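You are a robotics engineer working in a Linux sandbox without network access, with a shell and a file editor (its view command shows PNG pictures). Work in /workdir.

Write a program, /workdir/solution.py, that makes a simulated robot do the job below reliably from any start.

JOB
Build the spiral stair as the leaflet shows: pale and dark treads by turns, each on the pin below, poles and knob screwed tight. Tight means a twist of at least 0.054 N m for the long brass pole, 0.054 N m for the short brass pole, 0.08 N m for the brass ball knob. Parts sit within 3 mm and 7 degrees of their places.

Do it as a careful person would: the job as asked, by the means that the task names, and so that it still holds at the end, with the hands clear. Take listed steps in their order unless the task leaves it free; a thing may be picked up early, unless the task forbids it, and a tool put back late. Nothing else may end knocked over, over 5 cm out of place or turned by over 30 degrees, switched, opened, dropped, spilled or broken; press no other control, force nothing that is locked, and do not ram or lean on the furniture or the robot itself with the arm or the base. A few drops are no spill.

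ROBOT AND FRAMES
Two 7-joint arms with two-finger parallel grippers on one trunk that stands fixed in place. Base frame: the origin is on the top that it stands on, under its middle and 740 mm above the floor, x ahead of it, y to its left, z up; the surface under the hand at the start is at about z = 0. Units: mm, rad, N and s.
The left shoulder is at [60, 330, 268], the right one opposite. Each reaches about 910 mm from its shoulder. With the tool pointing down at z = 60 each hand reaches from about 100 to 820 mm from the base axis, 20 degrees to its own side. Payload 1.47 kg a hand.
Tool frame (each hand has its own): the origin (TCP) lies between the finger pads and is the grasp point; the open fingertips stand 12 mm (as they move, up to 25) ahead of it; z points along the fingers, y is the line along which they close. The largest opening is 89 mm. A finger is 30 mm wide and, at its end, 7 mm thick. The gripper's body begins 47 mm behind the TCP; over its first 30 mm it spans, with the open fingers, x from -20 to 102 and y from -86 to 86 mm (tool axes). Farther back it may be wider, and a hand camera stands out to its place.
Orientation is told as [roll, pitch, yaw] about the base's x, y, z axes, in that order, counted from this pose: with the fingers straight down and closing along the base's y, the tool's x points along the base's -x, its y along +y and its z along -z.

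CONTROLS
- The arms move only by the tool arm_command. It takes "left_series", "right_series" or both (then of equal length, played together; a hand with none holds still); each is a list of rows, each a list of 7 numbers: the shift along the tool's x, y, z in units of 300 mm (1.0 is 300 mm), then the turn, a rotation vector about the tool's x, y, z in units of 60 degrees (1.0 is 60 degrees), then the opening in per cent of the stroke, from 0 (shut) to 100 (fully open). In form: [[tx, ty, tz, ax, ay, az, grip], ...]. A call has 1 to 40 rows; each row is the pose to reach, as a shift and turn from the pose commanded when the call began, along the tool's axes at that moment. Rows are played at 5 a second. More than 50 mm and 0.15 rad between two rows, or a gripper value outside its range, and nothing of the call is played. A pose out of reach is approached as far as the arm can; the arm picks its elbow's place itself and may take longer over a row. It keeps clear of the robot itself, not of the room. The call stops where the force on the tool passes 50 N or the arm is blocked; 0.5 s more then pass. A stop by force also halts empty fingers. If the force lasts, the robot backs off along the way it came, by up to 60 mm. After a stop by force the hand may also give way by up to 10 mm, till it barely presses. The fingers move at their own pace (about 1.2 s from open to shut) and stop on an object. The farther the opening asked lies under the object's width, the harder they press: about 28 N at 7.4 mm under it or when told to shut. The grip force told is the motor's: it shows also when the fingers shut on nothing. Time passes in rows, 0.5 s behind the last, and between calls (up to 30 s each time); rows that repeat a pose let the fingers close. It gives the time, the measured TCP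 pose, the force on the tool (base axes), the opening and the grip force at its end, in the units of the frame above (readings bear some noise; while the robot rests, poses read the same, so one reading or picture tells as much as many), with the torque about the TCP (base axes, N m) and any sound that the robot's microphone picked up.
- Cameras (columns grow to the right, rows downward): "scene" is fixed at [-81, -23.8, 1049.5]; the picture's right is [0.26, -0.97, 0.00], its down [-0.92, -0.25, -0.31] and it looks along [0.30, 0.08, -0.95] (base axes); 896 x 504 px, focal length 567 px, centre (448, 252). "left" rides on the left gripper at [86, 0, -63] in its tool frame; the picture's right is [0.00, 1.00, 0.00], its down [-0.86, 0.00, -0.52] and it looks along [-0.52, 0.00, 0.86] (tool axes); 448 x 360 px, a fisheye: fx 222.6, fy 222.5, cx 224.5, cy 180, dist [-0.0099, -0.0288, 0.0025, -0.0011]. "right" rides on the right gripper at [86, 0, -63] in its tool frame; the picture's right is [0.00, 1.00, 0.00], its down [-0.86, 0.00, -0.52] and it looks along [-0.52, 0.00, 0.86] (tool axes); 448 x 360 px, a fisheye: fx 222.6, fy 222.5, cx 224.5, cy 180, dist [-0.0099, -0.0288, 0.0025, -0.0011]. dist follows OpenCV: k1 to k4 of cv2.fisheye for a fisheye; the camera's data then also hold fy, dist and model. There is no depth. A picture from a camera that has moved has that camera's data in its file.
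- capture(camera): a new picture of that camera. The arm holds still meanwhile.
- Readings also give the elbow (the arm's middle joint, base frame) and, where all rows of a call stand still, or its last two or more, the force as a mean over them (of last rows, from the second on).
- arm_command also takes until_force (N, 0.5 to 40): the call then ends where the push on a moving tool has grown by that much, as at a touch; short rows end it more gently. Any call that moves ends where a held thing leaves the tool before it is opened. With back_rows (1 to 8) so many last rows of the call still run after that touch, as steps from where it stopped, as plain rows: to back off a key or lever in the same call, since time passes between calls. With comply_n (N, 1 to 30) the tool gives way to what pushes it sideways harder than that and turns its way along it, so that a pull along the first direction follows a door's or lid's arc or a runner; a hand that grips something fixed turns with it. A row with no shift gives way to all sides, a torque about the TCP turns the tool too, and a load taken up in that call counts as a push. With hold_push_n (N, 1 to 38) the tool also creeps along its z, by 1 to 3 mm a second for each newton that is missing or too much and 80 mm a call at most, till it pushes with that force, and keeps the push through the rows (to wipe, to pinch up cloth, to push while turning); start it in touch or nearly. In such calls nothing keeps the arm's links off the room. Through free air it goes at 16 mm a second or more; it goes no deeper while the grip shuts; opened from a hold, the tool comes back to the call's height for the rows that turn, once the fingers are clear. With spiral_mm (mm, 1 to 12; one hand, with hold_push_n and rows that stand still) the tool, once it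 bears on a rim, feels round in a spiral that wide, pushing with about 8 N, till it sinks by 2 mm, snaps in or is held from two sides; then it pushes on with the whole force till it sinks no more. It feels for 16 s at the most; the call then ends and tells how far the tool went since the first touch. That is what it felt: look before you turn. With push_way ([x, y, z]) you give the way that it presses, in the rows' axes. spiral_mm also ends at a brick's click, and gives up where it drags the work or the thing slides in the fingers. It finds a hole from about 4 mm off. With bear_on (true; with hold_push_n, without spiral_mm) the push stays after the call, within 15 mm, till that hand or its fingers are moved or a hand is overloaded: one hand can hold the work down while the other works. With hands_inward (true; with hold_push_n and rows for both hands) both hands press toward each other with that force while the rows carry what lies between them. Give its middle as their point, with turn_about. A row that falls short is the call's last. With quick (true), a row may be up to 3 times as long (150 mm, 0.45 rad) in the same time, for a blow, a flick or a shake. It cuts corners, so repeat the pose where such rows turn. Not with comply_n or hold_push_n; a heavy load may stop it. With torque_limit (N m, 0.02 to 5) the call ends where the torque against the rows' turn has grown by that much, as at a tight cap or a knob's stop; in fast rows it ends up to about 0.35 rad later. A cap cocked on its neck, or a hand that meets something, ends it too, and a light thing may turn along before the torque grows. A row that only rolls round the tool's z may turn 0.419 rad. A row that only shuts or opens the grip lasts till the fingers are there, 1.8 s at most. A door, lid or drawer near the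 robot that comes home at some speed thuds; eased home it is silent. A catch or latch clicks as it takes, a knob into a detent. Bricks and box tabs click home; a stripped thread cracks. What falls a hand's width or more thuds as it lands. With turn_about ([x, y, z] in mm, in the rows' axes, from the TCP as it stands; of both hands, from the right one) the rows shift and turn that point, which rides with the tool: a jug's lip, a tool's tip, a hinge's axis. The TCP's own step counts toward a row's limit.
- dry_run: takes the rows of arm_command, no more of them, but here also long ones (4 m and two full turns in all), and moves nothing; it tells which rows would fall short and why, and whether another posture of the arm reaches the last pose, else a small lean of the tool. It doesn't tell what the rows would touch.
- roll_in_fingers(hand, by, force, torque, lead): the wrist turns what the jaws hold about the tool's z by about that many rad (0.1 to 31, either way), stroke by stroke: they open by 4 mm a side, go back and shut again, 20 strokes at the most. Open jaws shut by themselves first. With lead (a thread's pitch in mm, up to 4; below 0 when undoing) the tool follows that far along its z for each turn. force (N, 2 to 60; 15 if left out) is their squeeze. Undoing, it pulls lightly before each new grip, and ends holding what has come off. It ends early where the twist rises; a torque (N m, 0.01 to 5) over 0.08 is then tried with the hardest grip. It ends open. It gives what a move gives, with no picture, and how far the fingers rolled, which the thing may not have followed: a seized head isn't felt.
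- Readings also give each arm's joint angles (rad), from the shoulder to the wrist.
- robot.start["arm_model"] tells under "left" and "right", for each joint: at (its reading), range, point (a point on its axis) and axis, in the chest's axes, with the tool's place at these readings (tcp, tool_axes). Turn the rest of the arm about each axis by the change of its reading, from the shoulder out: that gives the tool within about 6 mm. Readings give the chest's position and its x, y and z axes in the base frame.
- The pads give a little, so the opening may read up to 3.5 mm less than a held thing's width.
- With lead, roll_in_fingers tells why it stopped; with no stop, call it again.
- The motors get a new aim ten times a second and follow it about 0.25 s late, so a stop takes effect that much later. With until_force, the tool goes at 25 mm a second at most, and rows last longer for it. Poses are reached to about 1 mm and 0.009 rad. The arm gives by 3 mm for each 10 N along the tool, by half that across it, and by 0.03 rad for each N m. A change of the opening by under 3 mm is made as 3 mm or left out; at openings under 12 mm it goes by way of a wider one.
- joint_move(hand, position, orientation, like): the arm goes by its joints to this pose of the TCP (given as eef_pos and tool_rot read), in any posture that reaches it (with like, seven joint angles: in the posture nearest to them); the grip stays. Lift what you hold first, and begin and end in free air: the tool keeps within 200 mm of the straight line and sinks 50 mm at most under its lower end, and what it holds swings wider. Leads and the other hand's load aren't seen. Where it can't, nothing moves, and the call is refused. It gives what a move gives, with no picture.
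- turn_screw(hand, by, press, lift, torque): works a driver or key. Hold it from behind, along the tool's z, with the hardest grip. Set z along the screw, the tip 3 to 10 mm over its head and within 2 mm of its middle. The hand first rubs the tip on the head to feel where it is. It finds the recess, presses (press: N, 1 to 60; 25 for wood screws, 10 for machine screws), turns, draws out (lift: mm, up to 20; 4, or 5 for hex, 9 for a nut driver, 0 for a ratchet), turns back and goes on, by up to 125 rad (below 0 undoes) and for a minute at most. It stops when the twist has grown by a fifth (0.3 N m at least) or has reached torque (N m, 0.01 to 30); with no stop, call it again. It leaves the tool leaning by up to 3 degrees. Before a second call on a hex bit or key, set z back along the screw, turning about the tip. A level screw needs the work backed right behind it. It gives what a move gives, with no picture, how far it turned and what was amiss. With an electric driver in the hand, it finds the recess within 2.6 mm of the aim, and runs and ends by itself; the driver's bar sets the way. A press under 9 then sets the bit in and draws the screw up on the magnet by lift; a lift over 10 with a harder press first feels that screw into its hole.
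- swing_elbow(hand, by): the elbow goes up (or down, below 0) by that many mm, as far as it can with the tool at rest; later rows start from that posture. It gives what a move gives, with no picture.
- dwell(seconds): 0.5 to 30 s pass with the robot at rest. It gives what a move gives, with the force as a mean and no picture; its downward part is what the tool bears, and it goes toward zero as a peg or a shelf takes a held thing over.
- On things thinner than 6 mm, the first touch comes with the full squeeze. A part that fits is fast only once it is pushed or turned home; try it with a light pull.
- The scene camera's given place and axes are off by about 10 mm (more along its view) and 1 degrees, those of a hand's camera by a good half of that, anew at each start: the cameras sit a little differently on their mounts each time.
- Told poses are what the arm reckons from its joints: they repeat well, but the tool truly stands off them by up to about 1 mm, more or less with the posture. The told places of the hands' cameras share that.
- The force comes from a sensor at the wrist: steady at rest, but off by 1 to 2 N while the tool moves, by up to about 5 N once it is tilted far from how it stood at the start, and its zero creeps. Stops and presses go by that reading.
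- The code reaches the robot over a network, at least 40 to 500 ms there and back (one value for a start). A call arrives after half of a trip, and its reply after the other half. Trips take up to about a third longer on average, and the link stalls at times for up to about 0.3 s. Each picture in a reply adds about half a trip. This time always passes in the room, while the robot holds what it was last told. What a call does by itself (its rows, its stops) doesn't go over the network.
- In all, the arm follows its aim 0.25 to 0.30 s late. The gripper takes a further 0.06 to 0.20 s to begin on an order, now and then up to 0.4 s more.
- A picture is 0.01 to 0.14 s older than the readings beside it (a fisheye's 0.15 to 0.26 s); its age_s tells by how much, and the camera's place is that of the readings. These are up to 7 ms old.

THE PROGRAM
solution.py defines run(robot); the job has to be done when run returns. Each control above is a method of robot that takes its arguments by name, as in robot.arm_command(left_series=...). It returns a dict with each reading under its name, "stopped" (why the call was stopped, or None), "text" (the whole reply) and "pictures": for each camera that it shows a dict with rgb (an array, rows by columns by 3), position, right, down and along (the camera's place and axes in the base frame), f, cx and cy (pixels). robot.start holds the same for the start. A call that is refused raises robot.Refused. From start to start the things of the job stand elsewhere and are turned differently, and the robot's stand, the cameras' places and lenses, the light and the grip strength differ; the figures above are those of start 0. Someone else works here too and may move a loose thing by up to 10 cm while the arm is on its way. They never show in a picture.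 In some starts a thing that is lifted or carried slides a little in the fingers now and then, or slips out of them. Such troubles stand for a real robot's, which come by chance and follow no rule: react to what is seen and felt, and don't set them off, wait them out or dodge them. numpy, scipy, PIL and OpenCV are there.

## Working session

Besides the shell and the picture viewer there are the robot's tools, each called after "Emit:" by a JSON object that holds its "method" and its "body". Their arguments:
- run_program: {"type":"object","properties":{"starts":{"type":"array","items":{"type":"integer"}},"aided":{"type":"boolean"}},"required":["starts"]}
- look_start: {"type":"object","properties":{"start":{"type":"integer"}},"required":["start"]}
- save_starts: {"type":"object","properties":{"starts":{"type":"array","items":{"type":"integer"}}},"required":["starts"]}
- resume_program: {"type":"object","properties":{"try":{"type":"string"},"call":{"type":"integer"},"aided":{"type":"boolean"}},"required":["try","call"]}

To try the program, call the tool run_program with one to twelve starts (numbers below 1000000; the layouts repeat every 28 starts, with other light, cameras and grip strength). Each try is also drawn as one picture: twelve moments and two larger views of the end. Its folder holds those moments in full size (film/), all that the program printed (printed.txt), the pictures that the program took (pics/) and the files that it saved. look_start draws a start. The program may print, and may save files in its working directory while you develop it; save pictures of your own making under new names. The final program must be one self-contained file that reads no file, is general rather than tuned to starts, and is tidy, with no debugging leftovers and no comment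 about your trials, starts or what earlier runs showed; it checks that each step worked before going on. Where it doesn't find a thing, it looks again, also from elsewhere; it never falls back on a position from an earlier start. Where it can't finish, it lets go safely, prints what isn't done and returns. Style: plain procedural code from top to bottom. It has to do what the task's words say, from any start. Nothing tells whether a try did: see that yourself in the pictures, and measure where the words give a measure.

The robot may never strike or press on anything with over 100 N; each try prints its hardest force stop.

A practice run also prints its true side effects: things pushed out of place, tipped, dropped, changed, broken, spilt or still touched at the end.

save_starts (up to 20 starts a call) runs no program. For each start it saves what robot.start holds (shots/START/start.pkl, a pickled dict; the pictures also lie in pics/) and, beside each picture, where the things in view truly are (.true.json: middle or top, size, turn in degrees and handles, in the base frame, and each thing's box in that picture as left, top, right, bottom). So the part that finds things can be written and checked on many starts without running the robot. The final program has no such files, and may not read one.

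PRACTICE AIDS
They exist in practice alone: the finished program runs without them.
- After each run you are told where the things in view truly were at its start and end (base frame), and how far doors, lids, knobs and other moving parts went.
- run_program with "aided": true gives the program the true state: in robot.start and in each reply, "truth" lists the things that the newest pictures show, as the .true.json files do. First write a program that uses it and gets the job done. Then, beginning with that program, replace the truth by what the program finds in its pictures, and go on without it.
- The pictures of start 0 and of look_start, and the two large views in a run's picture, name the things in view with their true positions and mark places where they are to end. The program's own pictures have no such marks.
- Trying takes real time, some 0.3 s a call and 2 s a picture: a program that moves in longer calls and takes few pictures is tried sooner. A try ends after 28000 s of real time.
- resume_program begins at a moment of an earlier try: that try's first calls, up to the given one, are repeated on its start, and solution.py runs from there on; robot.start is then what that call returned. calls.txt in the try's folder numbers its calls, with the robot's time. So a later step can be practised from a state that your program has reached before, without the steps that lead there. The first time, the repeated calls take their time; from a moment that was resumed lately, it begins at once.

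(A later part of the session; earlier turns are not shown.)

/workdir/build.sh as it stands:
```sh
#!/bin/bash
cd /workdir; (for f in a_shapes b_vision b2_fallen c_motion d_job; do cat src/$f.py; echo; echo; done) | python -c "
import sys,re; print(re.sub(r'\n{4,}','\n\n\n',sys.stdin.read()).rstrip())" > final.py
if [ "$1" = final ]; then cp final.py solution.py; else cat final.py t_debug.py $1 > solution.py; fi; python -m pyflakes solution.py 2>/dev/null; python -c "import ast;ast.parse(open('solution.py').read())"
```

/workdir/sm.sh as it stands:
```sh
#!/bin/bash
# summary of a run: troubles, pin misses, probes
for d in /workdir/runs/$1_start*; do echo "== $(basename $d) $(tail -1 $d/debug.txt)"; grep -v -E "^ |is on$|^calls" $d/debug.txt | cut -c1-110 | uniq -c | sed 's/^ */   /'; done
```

```bash
cd /workdir; ls runs/035_start105 runs/035_start105/pics; cat runs/035_start105/calls.txt | cut -c1-200; grep -n "def calibrate" -A42 src/b_vision.py; tail -32 runs/035_start108/calls.txt | cut -c1-260
```

```text
runs/035_start105:
calls.txt
film
film.png
pics
printed.txt
solution.py

runs/035_start105/pics:
000_left.json
000_left.png
000_right.json
000_right.png
000_scene.json
000_scene.png
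004_right.json
004_right.png
008_left.json
008_left.png
015_left.json
015_left.png
020_left.json
020_left.png
023_left.json
023_left.png
027_left.json
027_left.png
034_left.json
034_left.png
1 1.6 s joint_move
2 3.2 s joint_move
3 4.4 s arm_command
4 4.5 s capture
5 6.7 s joint_move
6 7.9 s arm_command
7 7.9 s capture
8 9.8 s arm_command
9 11.6 s joint_move
10 12.8 s arm_command
11 14.1 s joint_move
12 15.3 s arm_command
13 15.3 s capture
14 16.6 s arm_command
15 18.1 s joint_move
16 19.3 s arm_command
17 19.4 s capture
18 21.6 s joint_move
19 22.9 s arm_command
20 22.9 s capture
21 25.2 s joint_move
22 26.4 s arm_command
23 26.5 s capture
24 27.9 s arm_command
25 29.9 s joint_move
26 31.8 s joint_move
27 33.8 s joint_move
28 35.0 s arm_command
29 35.1 s capture
30 37.0 s arm_command
31 38.9 s joint_move
32 40.8 s joint_move
33 42.0 s arm_command
340:def calibrate(views, plinth):
341-    """Work out how a hand's camera really sits, from its fingers and from the plinth as seen from several sides.
342-    Returns the plinth's pose."""
343-    arm, sightings = views[0].arm, []
344-    for view in views:
345-        guesses = [shifted(plinth, [dx, dy, 0]) for dx in range(-20, 21, 2) for dy in range(-20, 21, 2)]
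346-        seen = best_fit([view], "plinth", likeliest([view], "plinth", guesses, 2), (50, 50, 8, 0.02, 0.02, 0.05))
347-        points, uv, normals = seen_edges(view, alone("plinth"), seen.pose)
348-        if len(uv) > 150 and seen.quality > 0.45:
349-            offsets, weights = nearest_edges(view, uv, normals, 1.5)
350-            sightings.append((view, inward(seen.pose, points), uv + offsets[:, None] * normals, normals, weights))
351-    if len(sightings) < 2:
352-        raise Trouble(f"the {arm.name} camera does not make out the plinth")
353-    pose = np.array([*plinth[0][:2], MAT_TOP]), spin(heading(plinth[1]))
354-    pull = np.diag([0, 0, 0] + [0.1] * 3 + [3e4] * 3)
355-    for width, finger_reach in ((20, 0), (5, 0), (2, 0), (1, 0), (3, 7), (2, 5), (1, 3), (0.6, 2), (0.5, 2), (0.5, 2)):
356-        measured = []
357-        for view, own, targets, normals, weights in sightings:
358-            points = outward(pose, own)
359-            measured.append((view, points, normals, ((targets - project(view, points)) * normals).sum(1), weights, 1))
360-        for view in views if finger_reach else ():
361-            points, uv, normals = finger_edges(view)
362-            measured.append((view, points, normals, *nearest_edges(view, uv, normals, finger_reach), 0))
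363-        matrix, wish = pull, -pull @ np.r_[0, 0, 0, arm.mount]
364-        for view, points, normals, offsets, weights, on_plinth in measured:
365-            rates = pixel_rates(view, points, normals)
366-            J = np.c_[on_plinth * rates[:, :2], on_plinth * np.cross(points - pose[0], rates)[:, 2],
367-                      -rates @ view.axes, -np.cross(points - view.eye, rates) @ view.axes]
368-            w = weights / (1 + (offsets / width) ** 2)
369-            matrix, wish = matrix + J.T @ (J * w[:, None]), wish + J.T @ (w * offsets)
370-        change = np.linalg.solve(matrix, wish)
371-        pose, arm.mount = (pose[0] + [*change[:2], 0], spin(change[2]) @ pose[1]), arm.mount + change[3:]
372-        for view in views:
373-            mount_view(view)
374-    return pose
375-
376-
377-LEANS = [np.eye(3)] + [turn(np.array([*polar(size * DEG, way), 0])) for size in (9, 17) for way in range(0, 360, 60)]
378-
379-
380-def step_at(views, top, kinds, blockers):
381-    """The tread or landing whose hub's top is about here."""
382-    near, found = best_views(views, top), []
436 1016.0 s joint_move
437 1018.2 s joint_move
438 1020.6 s joint_move
439 1023.3 s arm_command
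440 1023.7 s capture
441 1025.6 s arm_command
442 1029.7 s arm_command
443 1031.8 s arm_command
444 1034.2 s arm_command
445 1036.3 s arm_command
446 1038.4 s arm_command
447 1040.7 s joint_move
448 1043.1 s joint_move
449 1045.5 s joint_move
450 1048.0 s joint_move
451 1049.5 s arm_command
452 1049.9 s capture
453 1051.9 s arm_command
454 1056.3 s arm_command
455 1059.9 s arm_command
456 1062.0 s arm_command
457 1064.2 s arm_command
458 1066.3 s arm_command
459 1068.6 s arm_command
460 1070.6 s arm_command
461 1072.6 s arm_command
462 1074.4 s arm_command
463 1076.2 s arm_command
464 1078.1 s arm_command
465 1079.9 s arm_command
466 1081.8 s arm_command
467 1083.6 s arm_command
```

View /workdir/runs/035_start108/film.png

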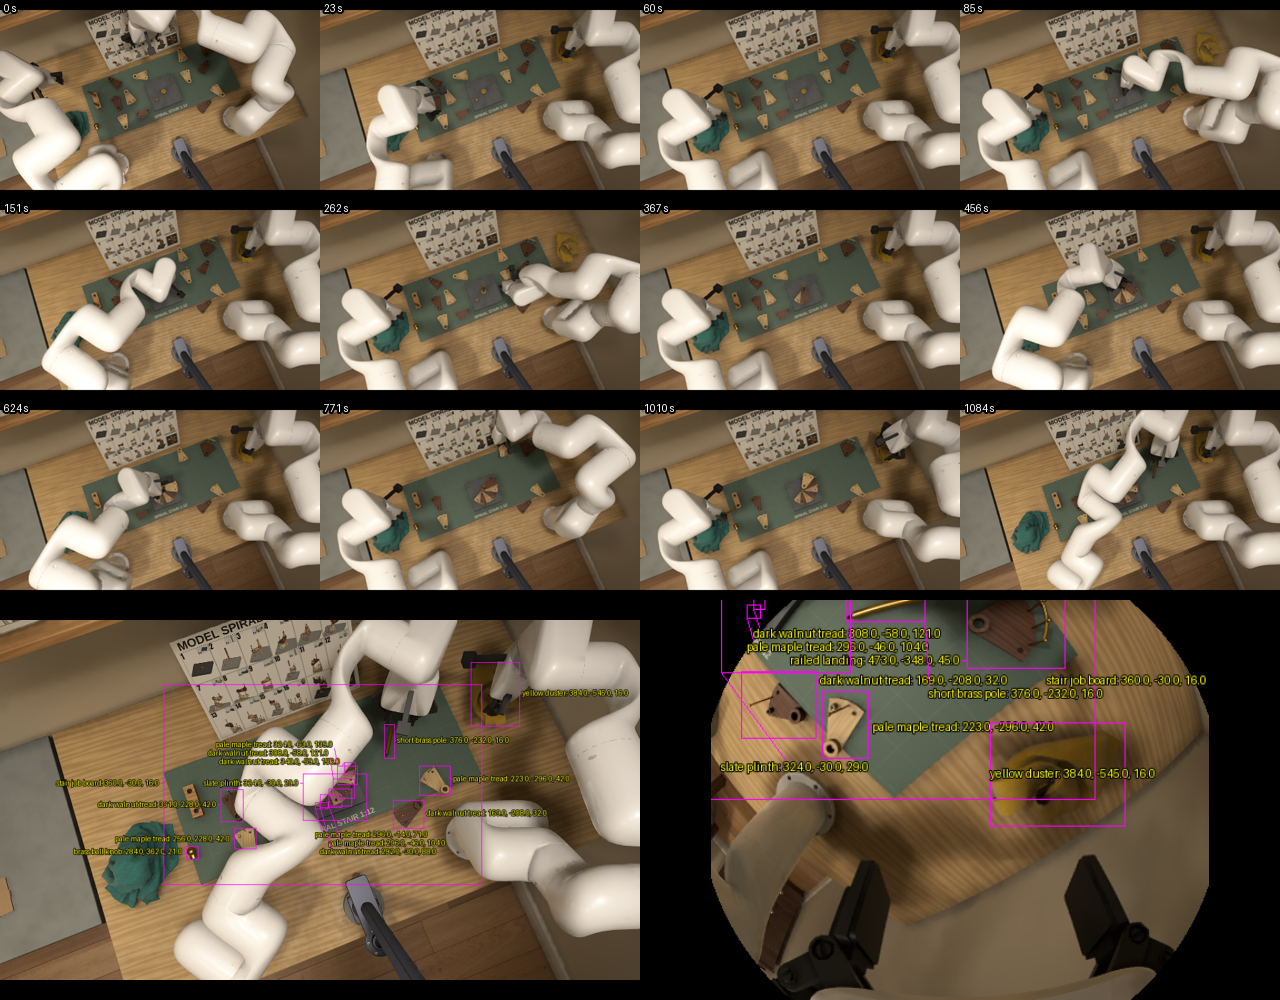

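```bash
cd /workdir; python - <<'E'
import cv2,glob,numpy as np
fs=[f for f in sorted(glob.glob('runs/035_start105/pics/*.png')) if 'scene' not in f and '000' not in f]
ims=[cv2.imread(f) for f in fs]
for im,f in zip(ims,fs): cv2.putText(im,f.split('/')[-1],(5,20),0,.6,(0,255,255),2)
while len(ims)%4: ims.append(ims[0]*0)
cv2.imwrite('/tmp/v.png',np.vstack([np.hstack(ims[i:i+4]) for i in range(0,len(ims),4)]))
E
./build.sh; cat t_debug.py
```

```text
# ======== development wrapper
import pickle as _pk, time as _tm, traceback as _tb, functools as _ft, copy as _cp
_print=print; _OUT=open('debug.txt','w')
def print(*a): _print(*a,file=_OUT,flush=True)
_LOG=[]; _J=[None]; _T={}
def _r(a,n=1): return np.round(np.array(a,float),n).tolist()
def _ps(p): return f"{_r(p[0])} y{heading(p[1])/DEG:.1f} l{lean(p[1])/DEG:.1f}"
def _state(job):
    f=lambda L:[dict(p.__dict__) for p in L]
    return dict(built=f(job.built),loose=f(job.loose),fixtures=f(job.fixtures),nsteps=len(job.steps),bench=job.bench.middle,
      arms={h:{k:(v if k!='held' else (v and v.kind)) for k,v in a.__dict__.items()} for h,a in job.arms.items()})
class _Rob:
    def __init__(s,r): s.r=r; s.n=0; s.start=r.start; s.Refused=r.Refused; s.last=r.start
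    def __getattr__(s,k):
        def f(**kw):
            s.n+=1; rep=getattr(s.r,k)(**kw); s.last=rep
            if k=='capture':
                pic=dict(rep['pictures'][kw['camera']]); pic['rgb']=np.array(pic['rgb'])
                _LOG.append(dict(n=s.n,hand=kw['camera'],pic=pic,truth=rep.get('truth'),state=_cp.deepcopy(_state(_J[0])),where=[x.name for x in _tb.extract_stack()[-6:-1]]))
            if (k=='roll_in_fingers' and rep.get('stopped')) or 'spiral_mm' in kw or (rep.get('stopped') and not ('until_force' in kw and 'as much as was asked' in rep['stopped'])) or 'out of reach' in rep.get('text',''):
                print('   ',s.n,k,[l[:230] for l in rep['text'].split('\n') if not l.startswith(('left_','right_','chest','left j','right j'))],rep.get('left_eef_pos'),rep.get('right_eef_pos'))
            snd=[l for l in rep.get('text','').split('\n') if 'sound' in l.lower() or 'heard' in l.lower()]
            if snd: print('    SOUND',s.n,k,snd)
            return rep
        return f
def _wrap(name,after):
    f=globals()[name]
    @_ft.wraps(f)
    def g(*a,**k):
        before=_cp.deepcopy(a[1].in_hand) if name=='see_load' else _tm.process_time()
        r=f(*a,**k); s=after(r,before,*a,**k)
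        if s: print(f'  [{_J[0].robot.n}] {name}',s)
        return r
    globals()[name]=g
_take=take_readings
def take_readings(job,reply):
    _J[0]=job; return _take(job,reply)
_Q=[]
_bf=best_fit
def best_fit(*a,**k):
    r=_bf(*a,**k); _Q.append(r.quality); _T['fit']=r; return r
_wrap('take_stock',lambda r,t,job,v,sp=(): f"{r} {len(v)}v {_tm.process_time()-t:.0f}s stair {_ps(job.built[0].pose)} "+' '.join(f"{p.kind[:3]}{p.quality:.2f}"+(('P' if p.pale else 'D') if p.kind=='tread' else '')+(f"/l{lean(p.pose[1])/DEG:.0f}" if lean(p.pose[1])>.4 else '') for p in job.loose))
_wrap('choose',lambda r,t,job,st: f"{st.name}: {_ps(r[0].pose)} {_tm.process_time()-t:.1f}s "+' > '.join(f"{m.arm.name} y{heading(m.grip.pose[1])/DEG:.0f} l{180-lean(m.grip.pose[1])/DEG:.0f} w{m.grip.width}"+('' if m.on_stair else ' to '+_ps(m.goal)) for m in r[1]))
_wrap('pick_up',lambda r,t,job,arm,part,grip: f"{_ps(part.pose)} q{_Q[-1]:.2f} w{arm.width}")
_wrap('see_load',lambda r,b,job,arm,view: f"q{_Q[-2]:.2f}/{_Q[-1]:.2f} d{_r(arm.in_hand[0]-b[0])} r{_r(turn_between(b[1],arm.in_hand[1])/DEG)} w{arm.width}")
_wrap('line_up',lambda r,t,job,arm,st,seat: f"stair {_ps(job.built[0].pose)} axis {_r(chain(r,arm.in_hand)[0])} tool {_ps(r)}")
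_wrap('feel',lambda r,t,job,arm,pose,force,step=4: (f"{r} off {_r(arm.pose[0]-pose[0])} F{_r(arm.force)} w{arm.width}" if r or step<=1 else None))
_wrap('check_seated',lambda r,t,job,part,view: f"q{_Q[-1]:.2f} d{_r(_T['fit'].pose[0]-part.pose[0])} r{_r(turn_between(part.pose[1],_T['fit'].pose[1])@part.pose[1]/DEG)}")
_wrap('turn_to_pin',lambda r,t,job,arm: f"{r/DEG:.2f} q{_Q[-1]:.2f} below y{heading(_T['fit'].pose[1])/DEG:.1f} z{arm.pose[0][2]:.1f}")
_wrap('find_fallen',lambda r,t,v,kind,spot,known: f"{kind} at {_r(spot,0)}: "+(f"{_ps(r.pose)} q{r.quality:.2f}" if r else 'none'))
_wrap('left_on_pole',lambda r,t,job,v,kind: f"{bool(r)} {_ps(_T['fit'].pose)} q{_Q[-1]:.2f}")
_ds=do_step
def do_step(job,step):
    _LOG.append(dict(n=job.robot.n,state=_cp.deepcopy(_state(job)),where=['step',step.name])); return _ds(job,step)
def _restore(rob,run_name,n):
    L=_pk.load(open(f'/workdir/runs/{run_name}/log.pkl','rb')); st=[e for e in L if e['n']<=n][-1]['state']; R=Record
    job=R(robot=rob,built=[R(**p) for p in st['built']],loose=[R(**p) for p in st['loose']],fixtures=[R(**p) for p in st['fixtures']],bench=bench_round(*st['bench']),arms={h:R(**a) for h,a in st['arms'].items()},steps=leaflet()[-st['nsteps']:],failed=[],last=None)
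    for a in job.arms.values():
        if a.held: a.held=min((p for p in job.loose if p.kind==a.held),key=lambda p:0)
    _J[0]=job; rob.n=n
    if 'left_eef_pos' in rob.start: take_readings(job,rob.start)
    return job
_run=run
def run(robot):
    t=_tm.time(); rob=_Rob(robot)
    try: _run(rob)
    except Exception: print(_tb.format_exc()[-900:])
    print('calls',rob.n,'real',round(_tm.time()-t),'robot',rob.last.get('time'))
    _pk.dump(_LOG,open('log.pkl','wb'))
    _OUT.close(); _print('END calls',rob.n,'real',round(_tm.time()-t),'left',len(_J[0].steps))
```

View /tmp/v.png

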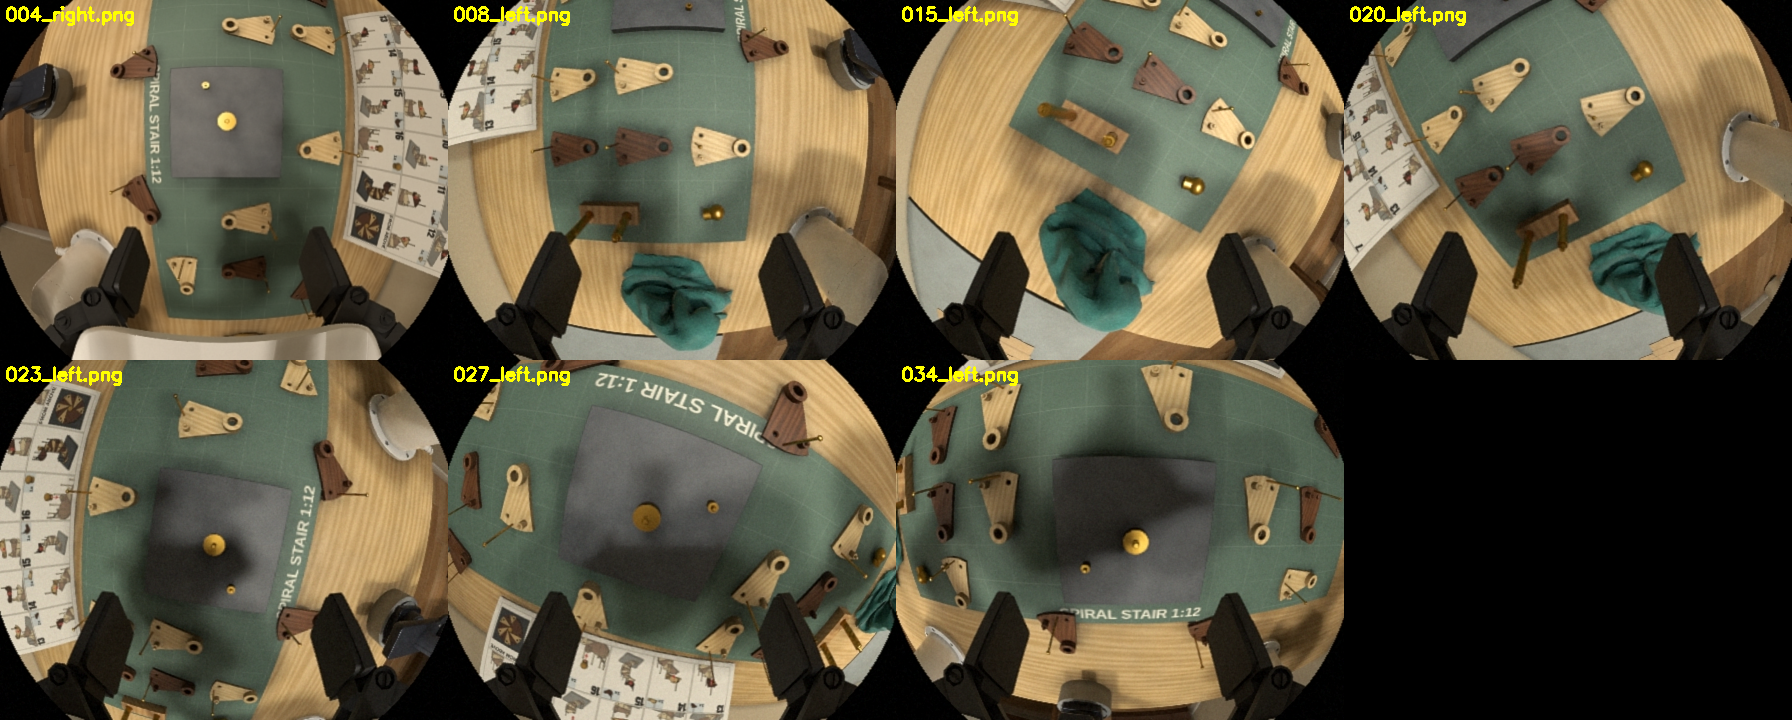

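Emit:
{"method": "run_program", "body": {"starts": [105,108], "aided": true}}

```text
start 105: the program ran to its end; ended at 42 s after 33 calls; force stops 0; side effects: none; picture: runs/036_start105/film.png
truly, at the start (base frame, mm): pale maple tread middle [244.0, -341.0, 42.0], turned 80.0 degrees; dark walnut tread middle [179.0, 22.0, 39.0], turned -7.0 degrees; pale maple tread middle [361.0, -222.0, 42.0], turned -15.0 degrees; dark walnut tread middle [466.0, 178.0, 42.0], turned -15.0 degrees; pale maple tread middle [466.0, 78.0, 42.0], turned -15.0 degrees; dark walnut tread middle [179.0, -204.0, 39.0], turned 112.0 degrees; pale maple tread middle [256.0, 178.0, 42.0], turned -15.0 degrees; dark walnut tread middle [361.0, -322.0, 42.0], turned -15.0 degrees; pale maple tread middle [474.0, -108.0, 42.0], turned -10.0 degrees; dark walnut tread middle [361.0, 178.0, 42.0], turned -15.0 degrees; pale maple tread middle [361.0, 78.0, 42.0], turned -15.0 degrees; railed landing middle [509.0, -392.0, 45.0], turned -114.0 degrees; long brass pole middle [438.0, 265.0, 74.0], turned 90.0 degrees; short brass pole middle [382.0, 265.0, 58.0], turned 90.0 degrees; brass ball knob middle [258.0, 264.0, 21.0], turned 66.0 degrees; stair leaflet middle [639.0, -70.0, 133.0], turned -88.0 degrees
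truly, at the end (base frame, mm): pale maple tread middle [244.0, -341.0, 42.0], turned 80.0 degrees; dark walnut tread middle [179.0, 22.0, 39.0], turned -7.0 degrees; pale maple tread middle [361.0, -222.0, 42.0], turned -15.0 degrees; dark walnut tread middle [466.0, 178.0, 42.0], turned -15.0 degrees; pale maple tread middle [466.0, 78.0, 42.0], turned -15.0 degrees; dark walnut tread middle [179.0, -204.0, 39.0], turned 112.0 degrees; pale maple tread middle [256.0, 178.0, 42.0], turned -15.0 degrees; dark walnut tread middle [361.0, -322.0, 42.0], turned -15.0 degrees; pale maple tread middle [474.0, -108.0, 42.0], turned -10.0 degrees; dark walnut tread middle [361.0, 178.0, 42.0], turned -15.0 degrees; pale maple tread middle [361.0, 78.0, 42.0], turned -15.0 degrees; railed landing middle [509.0, -392.0, 45.0], turned -114.0 degrees; long brass pole middle [438.0, 265.0, 74.0], turned 90.0 degrees; short brass pole middle [382.0, 265.0, 58.0], turned 90.0 degrees; brass ball knob middle [258.0, 264.0, 21.0], turned 66.0 degrees; teal t-shirt middle [304.0, 445.0, 34.0], its own corners (two of the hem, then the upper outer ends) [[373.0, 445.0, 2.0], [316.0, 445.0, 1.0], [275.0, 539.0, 1.0], [363.0, 363.0, 5.0]], the middle of its top edge [213.0, 450.0, 2.0], 21% lying open
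END calls 33 real 18 left 15

start 108: the program ran to its end; ended at 1715 s after 665 calls; force stops 0; side effects: none; picture: runs/036_start108/film.png
truly, at the start (base frame, mm): pale maple tread middle [223.0, -296.0, 42.0], turned 7.0 degrees; dark walnut tread middle [250.0, 112.0, 42.0], turned 82.0 degrees; pale maple tread middle [361.0, -172.0, 42.0], turned -15.0 degrees; dark walnut tread middle [475.0, 188.0, 42.0], turned -160.0 degrees; pale maple tread middle [462.0, 49.0, 42.0], turned -116.0 degrees; dark walnut tread middle [169.0, -208.0, 32.0], turned 91.0 degrees; pale maple tread middle [256.0, 228.0, 42.0], turned -15.0 degrees; dark walnut tread middle [367.0, -293.0, 42.0], turned 110.0 degrees; pale maple tread middle [484.0, -208.0, 42.0], turned 165.0 degrees; dark walnut tread middle [361.0, 228.0, 42.0], turned -15.0 degrees; pale maple tread middle [367.0, 143.0, 42.0], turned 173.0 degrees; railed landing middle [473.0, -348.0, 45.0], turned -71.0 degrees; long brass pole middle [438.0, 315.0, 74.0], turned 90.0 degrees; short brass pole middle [382.0, 315.0, 58.0], turned 90.0 degrees; brass ball knob middle [284.0, 360.0, 21.0], turned 179.0 degrees; stair leaflet middle [648.0, -11.0, 133.0], turned -89.0 degrees
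truly, at the end (base frame, mm): pale maple tread middle [323.0, 2.0, 240.0], turned 62.0 degrees; dark walnut tread middle [340.0, -58.0, 156.0], turned -88.0 degrees; pale maple tread middle [296.0, -15.0, 71.0], turned 120.0 degrees; dark walnut tread middle [308.0, -58.0, 122.0], turned -149.0 degrees; pale maple tread middle [296.0, -47.0, 105.0], turned -179.0 degrees; dark walnut tread middle [356.0, -30.0, 189.0], turned -28.0 degrees; pale maple tread middle [351.0, -14.0, 206.0], turned 2.0 degrees; dark walnut tread middle [291.0, -31.0, 88.0], turned 150.0 degrees; pale maple tread middle [352.0, -46.0, 172.0], turned -58.0 degrees; dark walnut tread middle [339.0, -2.0, 223.0], turned 32.0 degrees; pale maple tread middle [324.0, -63.0, 139.0], turned -118.0 degrees; railed landing middle [294.0, -3.0, 259.0], turned 92.0 degrees; short brass pole middle [323.0, -31.0, 206.0], turned 87.0 degrees; brass ball knob middle [323.0, -31.0, 261.0], turned 171.0 degrees; teal t-shirt middle [304.0, 495.0, 34.0], its own corners (two of the hem, then the upper outer ends) [[373.0, 495.0, 2.0], [316.0, 495.0, 1.0], [275.0, 589.0, 1.0], [363.0, 413.0, 5.0]], the middle of its top edge [213.0, 500.0, 2.0], 21% lying open; yellow duster middle [384.0, -545.0, 16.0], its own corners [[398.0, -573.0, 1.0], [309.0, -539.0, 1.0], [391.0, -596.0, 21.0], [520.0, -580.0, 1.0]], 28% lying open
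END calls 665 real 1506 left 0
```

```bash
cd /workdir; sed -n 1,339p src/b_vision.py
```

```text
# ---------------------------------------------------------------- pictures

COLOUR_MIX = np.array([[0.3, 0.4, 0.2], [1.5, -1.5, 0], [0.5, 0.5, -1]], np.float32)


def edge_field(colour, floor=1.5):
    """Each pixel's edge direction, as the cosine and sine of its double; strong and weak edges count alike."""
    gx, gy = (cv2.Sobel(colour, cv2.CV_32F, dx, 1 - dx, scale=1 / 8) for dx in (1, 0))
    xx, yy, xy = (gx * gx).sum(2), (gy * gy).sum(2), (gx * gy).sum(2)
    return np.dstack([xx - yy, 2 * xy]) / (cv2.GaussianBlur(xx + yy, (0, 0), 1.0) + (xx + yy) + 2 * floor ** 2)[..., None] * 2


def make_view(picture, arm):
    """A hand camera's picture with all that is needed to lay outlines over it."""
    rgb = np.asarray(picture["rgb"], np.float32)
    u, _, vt = np.linalg.svd(np.array([picture["right"], picture["down"], picture["along"]], float).T)
    even = cv2.GaussianBlur(16 * np.sqrt(rgb + 4) @ COLOUR_MIX.T, (0, 0), 0.6)
    field = edge_field(even, 2.5)
    view = Record(arm=arm, tool=arm.pose, width=arm.width, rgb=rgb, colour=rgb @ COLOUR_MIX.T, even=even, field=field,
                  soft_field=cv2.GaussianBlur(field, (0, 0), 1.3), told=(np.array(picture["position"], float), u @ vt),
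                  focus=np.array([picture["f"], picture.get("fy", picture["f"])]), lens=np.array(picture["dist"]),
                  centre=np.array([picture["cx"], picture["cy"]]))
    mount_view(view)
    view.brass = np.log((rgb[..., 1] + 6) / (rgb[..., 2] + 6))
    view.brass -= np.median(view.brass[view.open > 0])
    return view


def mount_view(view):
    """Set where the camera was, and which of its pixels show something other than the hand."""
    view.eye, view.axes = chain(view.told, (view.arm.mount[:3], turn(view.arm.mount[3:])))
    view.open = np.zeros(view.rgb.shape[:2], np.uint8)
    cv2.circle(view.open, tuple(int(c) for c in view.centre), 219, 1, -1)
    view.open[:3] = view.open[305:] = 0
    for box in hand_boxes(view.width)[:8]:
        uv = project(view, outward(view.tool, hand_corners(box[None] + [-1, 1, -1, 1, 0, 1])))
        cv2.fillConvexPoly(view.open, cv2.convexHull(np.round(uv).astype(np.int32)), 0)


def project(view, points):
    X = (points - view.eye) @ view.axes
    r = np.maximum(np.hypot(X[..., 0], X[..., 1]), 1e-9)
    angle = np.arctan2(r, X[..., 2])
    a2, k = np.minimum(angle, 1.35) ** 2, view.lens
    return (X[..., :2] * (angle * (1 + a2 * (k[0] + a2 * (k[1] + a2 * (k[2] + a2 * k[3])))) / r)[..., None] * view.focus
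            + view.centre)


def sample(image, uv, how=cv2.INTER_LINEAR):
    """An image's values at a table of pixel positions."""
    uv = uv.astype(np.float32)
    return cv2.remap(image, uv[..., 0], uv[..., 1], how)


def in_sight(view, uv):
    return sample(view.open, uv.reshape(-1, uv.shape[-2], 2), cv2.INTER_NEAREST).reshape(uv.shape[:-1]) > 0


# ---------------------------------------------------------------- outlines

def outline(solids, eye, spacing):
    """Points and directions along a shape's edges and silhouettes, as seen from the eye."""
    points, ways = [], []

    def line(a, b):
        a, b = np.array(a, float), np.array(b, float)
        count = int(norm(b - a) / spacing) + 1
        points.append(a + (np.arange(count)[:, None] + 0.5) / count * (b - a))
        ways.append(np.tile((b - a) / norm(b - a), (count, 1)))

    def ring(middle, r, u, v):
        angles = np.linspace(0, 2 * np.pi, int(2 * np.pi * r / spacing) + 3, endpoint=False)[:, None]
        points.append(middle + r * (np.cos(angles) * u + np.sin(angles) * v))
        ways.append(np.cos(angles) * v - np.sin(angles) * u)

    for s in solids:
        if s.form == "prism":
            for a, b in zip(s.corners, np.roll(s.corners, -1, 0)):
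                line([*a, s.z0], [*b, s.z0])
                line([*a, s.z1], [*b, s.z1])
        elif s.form == "ball":
            sight = (eye - s.middle) / norm(eye - s.middle)
            u = np.cross(sight, [0.02, 0.01, 1])
            sine = s.r / norm(eye - s.middle)
            ring(s.middle + sight * s.r * sine, s.r * np.sqrt(1 - sine ** 2), u / norm(u), np.cross(sight, u) / norm(u))
        else:
            for z in s.rims:
                ring(np.array([*s.xy, z]), s.r, *np.eye(3)[:2])
            toward = eye[:2] - s.xy
            if s.form == "rod" and norm(toward) > s.r:
                for angle in np.arctan2(toward[1], toward[0]) + np.array([-1, 1]) * np.arccos(s.r / norm(toward)):
                    xy = s.xy + polar(s.r, angle / DEG)
                    line([*xy, s.z0], [*xy, s.z1])
    return np.vstack(points), np.vstack(ways)


def hidden(solids, points, eye, grow):
    """Which points a shape, grown by that much, hides from the eye."""
    sight, out = eye - points, np.zeros(len(points), bool)
    climb = np.where(abs(sight[:, 2]) < 1e-9, 1e-9, sight[:, 2])
    for s in solids:
        if s.form == "ball":
            t = np.clip(((s.middle - points) * sight).sum(1) / (sight * sight).sum(1), 0, 1)
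            out |= norm(points + t[:, None] * sight - s.middle) < s.r + grow
        elif s.form != "rim":
            ta, tb = (s.z0 - grow - points[:, 2]) / climb, (s.z1 + grow - points[:, 2]) / climb
            first, last = np.maximum(np.minimum(ta, tb), 0), np.minimum(np.maximum(ta, tb), 1)
            if s.form == "rod":
                offset, way = points[:, :2] - s.xy, sight[:, :2]
                t = np.clip(-(offset * way).sum(1) / np.maximum((way * way).sum(1), 1e-9), first, np.maximum(first, last))
                out |= (first < last) & (norm(offset + t[:, None] * way) < s.r + grow)
            else:
                sides = np.roll(s.corners, -1, 0) - s.corners
                normals = sides[:, ::-1] * [1, -1] / norm(sides)[:, None]
                rate = sight[:, :2] @ normals.T
                rate[abs(rate) < 1e-9] = 1e-9
                t = ((normals * s.corners).sum(1) + grow - points[:, :2] @ normals.T) / rate
                out |= np.maximum(first, np.where(rate < 0, t, 0).max(1)) < np.minimum(last, np.where(rate > 0, t, 1).min(1))
    return out


def seen_edges(view, group, pose, blockers=()):
    """The visible edge points of a group of (kind, pose within the group), with their pixels and normals."""
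    members = [(kind, chain(pose, inner)) for kind, inner in group]
    points, ways = [], []
    for kind, where in members:
        eye = inward(where, view.eye)
        p, w = outline(SHAPES[kind], eye, max(norm(eye) / 110, 1.0))
        own = ~hidden(SHAPES[kind], p, eye, -0.12)
        p, w = outward(where, p[own]), w[own] @ where[1].T
        free = np.ones(len(p), bool)
        for other_kind, other in members + list(blockers):
            if other is not where:
                free &= ~hidden(SHAPES[other_kind], inward(other, p), inward(other, view.eye), 0.3)
        points.append(p[free])
        ways.append(w[free])
    points, ways = np.vstack(points), np.vstack(ways)
    if not len(points):
        return points, points[:, :2], points[:, :2]
    uv = project(view, points)
    along = project(view, points + 0.1 * ways) - uv
    keep = in_sight(view, uv) & (norm(along) * norm(points - view.eye) > 0.03 * view.focus[0])
    return points[keep], uv[keep], along[keep, ::-1] * [1, -1] / norm(along[keep])[:, None]


def nearest_edges(view, uv, normals, reach):
    """How many pixels along each normal the picture's edge lies, and how much that counts."""
    steps = np.arange(-reach - 1, reach + 1.01, 0.5)
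    lines = uv[:, None] + steps[:, None] * normals[:, None]
    aside = 0.8 * normals[:, None, ::-1] * [-1, 1]
    profile = sum(sample(view.colour, lines + k * aside, cv2.INTER_CUBIC) for k in (-1, 0, 1)) / 3
    slope = norm(profile[:, 2:] - profile[:, :-2])
    peaks = np.where((slope[:, 1:-1] >= slope[:, 2:]) & (slope[:, 1:-1] > slope[:, :-2]), slope[:, 1:-1], 0)
    best = (peaks * np.exp(-0.5 * (steps[2:-2] / (0.8 * reach)) ** 2)).argmax(1)
    before, top, after = (slope[np.arange(len(uv)), best + k] for k in range(3))
    offsets = steps[best + 2] + 0.25 * (before - after) / np.minimum(before - 2 * top + after, -1e-6)
    return np.where(peaks.max(1) > 0, offsets, 0), np.clip((np.where(peaks.max(1) > 0, top, 0) - 3) / 20, 0, 1)


def pixel_rates(view, points, normals):
    """How far each point's picture moves along its normal for a mm along x, y and z."""
    uv = project(view, points)
    return np.stack([((project(view, points + 0.1 * e) - uv) * normals).sum(1) / 0.1 for e in np.eye(3)], 1)


def agreement(field, uv, normals):
    """How well the picture's edges at these pixels run the way the outline does, from -1 to 1."""
    values = sample(field, uv.reshape(-1, uv.shape[-2], 2)).reshape(uv.shape)
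    return values[..., 0] * (normals[..., 0] ** 2 - normals[..., 1] ** 2) + values[..., 1] * 2 * normals[..., 0] * normals[..., 1]


def lowest(kind, R):
    """How far over its origin a part's lowest point lies when it is turned like this."""
    return (outline(SHAPES[kind], 1e4 * R[0], 2.0)[0] @ R[2]).min()


def alone(kind):
    return [(kind, (np.zeros(3), np.eye(3)))]


def quality(views, group, pose, blockers=()):
    """The share of an outline that the pictures bear out."""
    total, count = 0.0, 20
    for view in views:
        _, uv, normals = seen_edges(view, group, pose, blockers)
        if len(uv):
            total, count = total + agreement(view.field, uv, normals).sum(), count + len(uv)
    return total / count


def fit(views, group, pose, freedom, reaches=(5, 3, 2, 1.5), blockers=(), expected=None):
    """Shift and turn an outline onto the pictures' edges. Freedom is how far from the expected pose
    it may be along and about x, y and z."""
    expected = expected or pose
    pull = np.diag(0.5 / np.array(freedom, float) ** 2)
    for reach in reaches:
        rows, offsets, weights = [np.zeros((0, 6))], [[]], [[]]
        for view in views:
            points, uv, normals = seen_edges(view, group, pose, blockers)
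            if len(points):
                rates = pixel_rates(view, points, normals)
                offset, weight = nearest_edges(view, uv, normals, reach)
                rows.append(np.c_[rates, np.cross(points - pose[0], rates)])
                offsets.append(offset)
                weights.append(weight)
        J, offsets, weights = np.vstack(rows), np.concatenate(offsets), np.concatenate(weights)
        back, change = np.r_[expected[0] - pose[0], turn_between(pose[1], expected[1])], np.zeros(6)
        for width in (2, 1, 0.5, 0.5):
            w = weights / (1 + ((offsets - J @ change) / max(width * reach / 3, 0.3)) ** 2)
            change = np.linalg.solve(J.T @ (J * w[:, None]) + pull, J.T @ (w * offsets) + pull @ back)
        pose = pose[0] + change[:3], turn(change[3:]) @ pose[1]
    return pose


def likeliest(views, kind, poses, count):
    """The few of many poses whose outlines lie best on the pictures, none much like another."""
    places, turns = np.array([p for p, _ in poses]), np.array([R for _, R in poses])
    points, ways = FACES[kind]
    points, ways = places[:, None] + points @ turns.transpose(0, 2, 1), ways @ turns.transpose(0, 2, 1)
    scores = 0
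    for view in views:
        uv = project(view, points)
        along = project(view, points + 0.1 * ways) - uv
        normals = along[..., ::-1] * [1, -1] / np.maximum(norm(along), 1e-9)[..., None]
        scores = scores + (agreement(view.soft_field, uv, normals) * in_sight(view, uv)).sum(1)
    chosen = []
    for _ in range(count):
        best = scores.argmax()
        chosen.append(poses[best])
        scores[norm(points - points[best]).max(1) < 5] = -np.inf
    return chosen


def upper_edges(solids):
    """The edges that show from above, with thin rods as lines: enough to compare many poses quickly."""
    eye = np.array([1.0, 1.0, 1e4])
    points, ways = outline([s for s in solids if s.form != "ball"], eye, 4.0)
    keep = ~hidden(solids, points, eye, -0.12) & (points[:, 2] > 1) & (ways[:, 2] < 0.5)
    rods = [[*s.xy, z] for s in solids if s.form == "rod" and s.r < 2 for z in np.arange(s.z0 + 6, s.z1, 6)]
    return np.vstack([points[keep], *rods]), np.vstack([ways[keep], *[UP] * len(rods)])


FACES = {kind: upper_edges(SHAPES[kind]) for kind in ("plinth", "tread", "landing")}


# ---------------------------------------------------------------- finding the parts

GOOD = 0.52   # the quality at which an outline counts as found
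CELL = 1.5    # of the plans that are searched for round and for brass things
FLOORS = np.array([0, MAT_TOP, MAT_TOP + SLAB_TOP])   # what things stand on: bench, mat, plinth
LEVEL = (50, 50, 0.3, 0.002, 0.002, 1)
LOOSE = (50, 50, 10, 0.2, 0.2, 1)
KNOB_LYING = turn([0, 81 * DEG, 0])


def ring_kernel(radii):
    y, x = np.mgrid[-11:12, -11:12] * CELL
    band = sum(np.exp(-0.5 * ((np.hypot(x, y) - r) / 1.1) ** 2) / r for r in radii)
    angle = 2 * np.arctan2(y, x)
    return [(band * wave(angle) / band.sum()).astype(np.float32) for wave in (np.cos, np.sin)]


def plan(views, area, z, radii=None):
    """Over an area (x0, x1, y0, y1) at a height: how well rings of these radii show, or else how brassy it is."""
    x, y = np.meshgrid(np.arange(area[0], area[1], CELL), np.arange(area[2], area[3], CELL))
    cells = np.dstack([x, y, np.full_like(x, z)])
    total, weights = np.zeros(x.shape), np.full(x.shape, 0.3)
    for view in views:
        uv = project(view, cells)
        slant = norm(cells[..., :2] - view.eye[:2]) / (view.eye[2] - z)
        weight = cv2.erode(in_sight(view, uv).astype(np.uint8), np.ones((9, 9))) * np.clip(1.5 - slant, 0, 1) ** 2
        if radii:
            field = edge_field(sample(view.even, uv), 2.5)
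            value = sum(cv2.filter2D(field[..., i], -1, kernel) for i, kernel in enumerate(ring_kernel(radii)))
        else:
            value = cv2.erode(cv2.GaussianBlur(sample(view.brass, uv), (0, 0), 1), np.ones((3, 3)))
        total, weights = total + weight * value, weights + weight
    return total / weights


def peaks(values, area, count):
    """The places of a plan's highest peaks."""
    values = values.astype(np.float32)
    rows, columns = np.nonzero(values == cv2.dilate(values, np.ones((15, 15))))
    order = np.argsort(-values[rows, columns])[:count]
    return np.c_[area[0] + columns[order] * CELL, area[2] + rows[order] * CELL]


def best_views(views, point, count=3):
    """The views that show a point and its surroundings best."""
    around = point + np.array([[0, 0, 0], [0, 0, 0], [35, 0, 0], [-35, 0, 0], [0, 35, 0], [0, -35, 0]])
    merits = [in_sight(v, project(v, around)).mean() ** 2 * (v.eye - point)[2] / norm(v.eye - point) ** 2 for v in views]
    return [views[i] for i in np.argsort(merits)[::-1][:count] if merits[i] > 0.25 * max(merits)]


def best_fit(views, kind, guesses, freedom, blockers=()):
    """The part that comes of the best of several guesses."""
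    poses = [fit(views, alone(kind), guess, freedom, blockers=blockers) for guess in guesses]
    marks = [quality(views, alone(kind), pose, blockers) for pose in poses]
    return Record(kind=kind, pose=poses[int(np.argmax(marks))], quality=max(marks))


def outlines(parts):
    return [(part.kind, part.pose) for part in parts]


def middle_of(part):
    return outward(part.pose, SPHERES[part.kind][:, :3].mean(0))


def apart(parts):
    """These parts, without those that lie where an earlier one does."""
    return [part for i, part in enumerate(parts) if all(norm(middle_of(part) - middle_of(other)) > 10 for other in parts[:i])]


def find_stair(views, area, group):
    """The plinth with what has been built on it: its pose and its quality."""
    top = MAT_TOP + BOSS_TOP + RISE * sum(kind in WEDGE for kind, _ in group)
    found = [(None, 0.0)]
    for xy in peaks(plan(views, area, top, [12]) + plan(views, area, top), area, 6):
        near = best_views(views, np.array([*xy, 30]), 1)
        guesses = [(np.array([*xy, MAT_TOP]), spin(a)) for a in np.arange(0, 360, 2) * DEG]
        for guess in likeliest(near, "plinth", guesses, 5) if near else ():
            pose = fit(near, group, guess, (50, 50, 5, 0.02, 0.02, 1))
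            found.append((pose, quality(near, group, pose)))
    return max(found, key=lambda entry: entry[1])


def finger_edges(view):
    """Points along the silhouettes of the wide open fingers, with their pixels and normals."""
    edges = np.array([[[-15, 44.75, -22], [-15, 44.75, 6]], [[-11, 44.4, 10], [11, 44.4, 10]],
                      [[15, 46, 10.2], [15, 50, 10.2]], [[15, 52, 7], [15, 52, -2]]])
    lines = [np.linspace(*edge * [1, side, 1], int(norm(edge[1] - edge[0])) + 2) for edge in edges for side in (1, -1)]
    points, ahead = (outward(view.tool, np.vstack([line[part] for line in lines])) for part in (slice(-1), slice(1, None)))
    uv = project(view, points)
    along = project(view, ahead) - uv
    return points, uv, along[:, ::-1] * [1, -1] / norm(along)[:, None]
```

```bash
cd /workdir; cat dev.py show.py; ./sm.sh 036; grep -n "short pole" runs/036_start108/debug.txt | cut -c1-200
```

```text
import sys,glob,pickle,time,types,numpy as np,cv2
sys.path.insert(0,'/workdir')
from mont import montage
def lib(parts=('a_shapes','b_vision','b2_fallen','c_motion','d_job')):
    src=''.join(open(f'/workdir/src/{p}.py').read() for p in parts); import os; d=f'/tmp/lib{os.getpid()}'; os.makedirs(d,exist_ok=True); open(d+'/lib_.py','w').write(src)
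    sys.path.insert(0,d); import lib_; return lib_
def load_survey(S,f):
    D,T=pickle.load(open(f,'rb')); arms={h:S.Record(name=h,mount=np.zeros(6)) for h in S.HANDS}; V=[]
    for d in D:
        a=arms[d['hand']]; a.pose=d['tool']; a.width=d['width']; V.append(S.make_view(d['pic'],a))
    return V,T,arms
def draw(S,view,items,scale=3,pad=14,size=None,gam=0.8,centre=None):
    """items: list of (group,pose[,blockers])"""
    U=[S.seen_edges(view,*it)[1] for it in items]; uv=np.vstack(U)
    if not len(uv): return np.zeros((10,10,3),np.uint8)
    lo=np.maximum(uv.min(0)-pad,0).astype(int); hi=np.minimum(uv.max(0)+pad,[448,360]).astype(int)
    im=(255*(view.rgb[lo[1]:hi[1],lo[0]:hi[0]]/255.)**gam).astype(np.uint8)
    if size: scale=size/max(im.shape[:2])
    im=cv2.resize(im,None,fx=scale,fy=scale,interpolation=cv2.INTER_CUBIC)
    for u,c in zip(U,[(255,0,255),(0,255,255),(0,255,0)]*20):
        for q in (u-lo+.5)*scale-.5: cv2.circle(im,tuple(np.round(q*4).astype(int)),3,c,-1,cv2.LINE_AA,2)
    return im[::-1,::-1]
def load_log(S,f):
    L=[e for e in pickle.load(open(f,'rb')) if 'pic' in e]
    for e in L:
        st=e['state']; R=S.Record
        job=R(built=[R(**p) for p in st['built']],loose=[R(**p) for p in st['loose']],fixtures=[R(**p) for p in st['fixtures']],bench=S.bench_round(*st['bench']),arms={h:R(**a) for h,a in st['arms'].items()})
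        e['job']=job; e['arm']=job.arms[e['hand']]; e['view']=S.make_view(e['pic'],e['arm'])
    return L
def full(S,view,items=(),scale=2,gam=0.8):
    im=(255*(view.rgb/255.)**gam).astype(np.uint8); im=cv2.resize(im,None,fx=scale,fy=scale,interpolation=cv2.INTER_CUBIC)
    for it,c in zip(items,[(255,0,255),(0,255,255),(0,255,0)]*20):
        for q in (S.seen_edges(view,*it)[1]+.5)*scale-.5: cv2.circle(im,tuple(np.round(q*4).astype(int)),2,c,-1,cv2.LINE_AA,2)
    return im[::-1,::-1]
"""show.py run n1 n2 ... : the logged views with what the program believed next"""
import sys; sys.path.insert(0,'/workdir')
from dev import *
S=lib(); from lib_ import *
def tt(e): return e['truth']['things'] if isinstance(e['truth'],dict) else (e['truth'] or [])
ims=[];lab=[]
for spec in sys.argv[1:]:
    r,ns=spec.split(':'); L=load_log(S,f'/workdir/runs/{r}/log.pkl')
    for n in ns.split(','):
        e=min(L,key=lambda e:abs(e['n']-int(n))); job=e['job']; arm=e['arm']; v=e['view']
        items=[(alone(p.kind),p.pose) for p in job.loose if norm(p.pose[0][:2]-arm.pose[0][:2])<120 and p.kind!=arm.held]
        if arm.held: items=[(alone(arm.held),chain(arm.pose,arm.in_hand))]
        im=full(S,v,items,scale=3); im=im[150:750,372:972]; ims.append(np.ascontiguousarray(im)); lab.append(f"{r[-7:]} {e['n']} {e['where'][-2]}")
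        print(r,e['n'],e['where'][-2],np.round(arm.pose[0]),[(t['name'][:9],t['centre'],t['yaw'],t['tilt']) for t in tt(e) if 'tilt' in t and norm(np.array(t['centre'][:2])-arm.pose[0][:2])<70][:3])
montage(ims,3,0.75 if len(ims)>2 else 1,labels=lab)
== 036_start105 calls 33 real 18 robot 41.5
   1 Stopping: the left camera does not make out the plinth. Not done: long pole, tread 1, tread 2, tread 3, tread 
== 036_start108 calls 665 real 1505 robot 1714.6
   1 tread 9: the tread slipped out of the fingers
113:  [339] choose short pole: [382.9, 313.8, 9.9] y-0.0 l0.0 0.2s left y30 l0 w12
119:short pole is on
```

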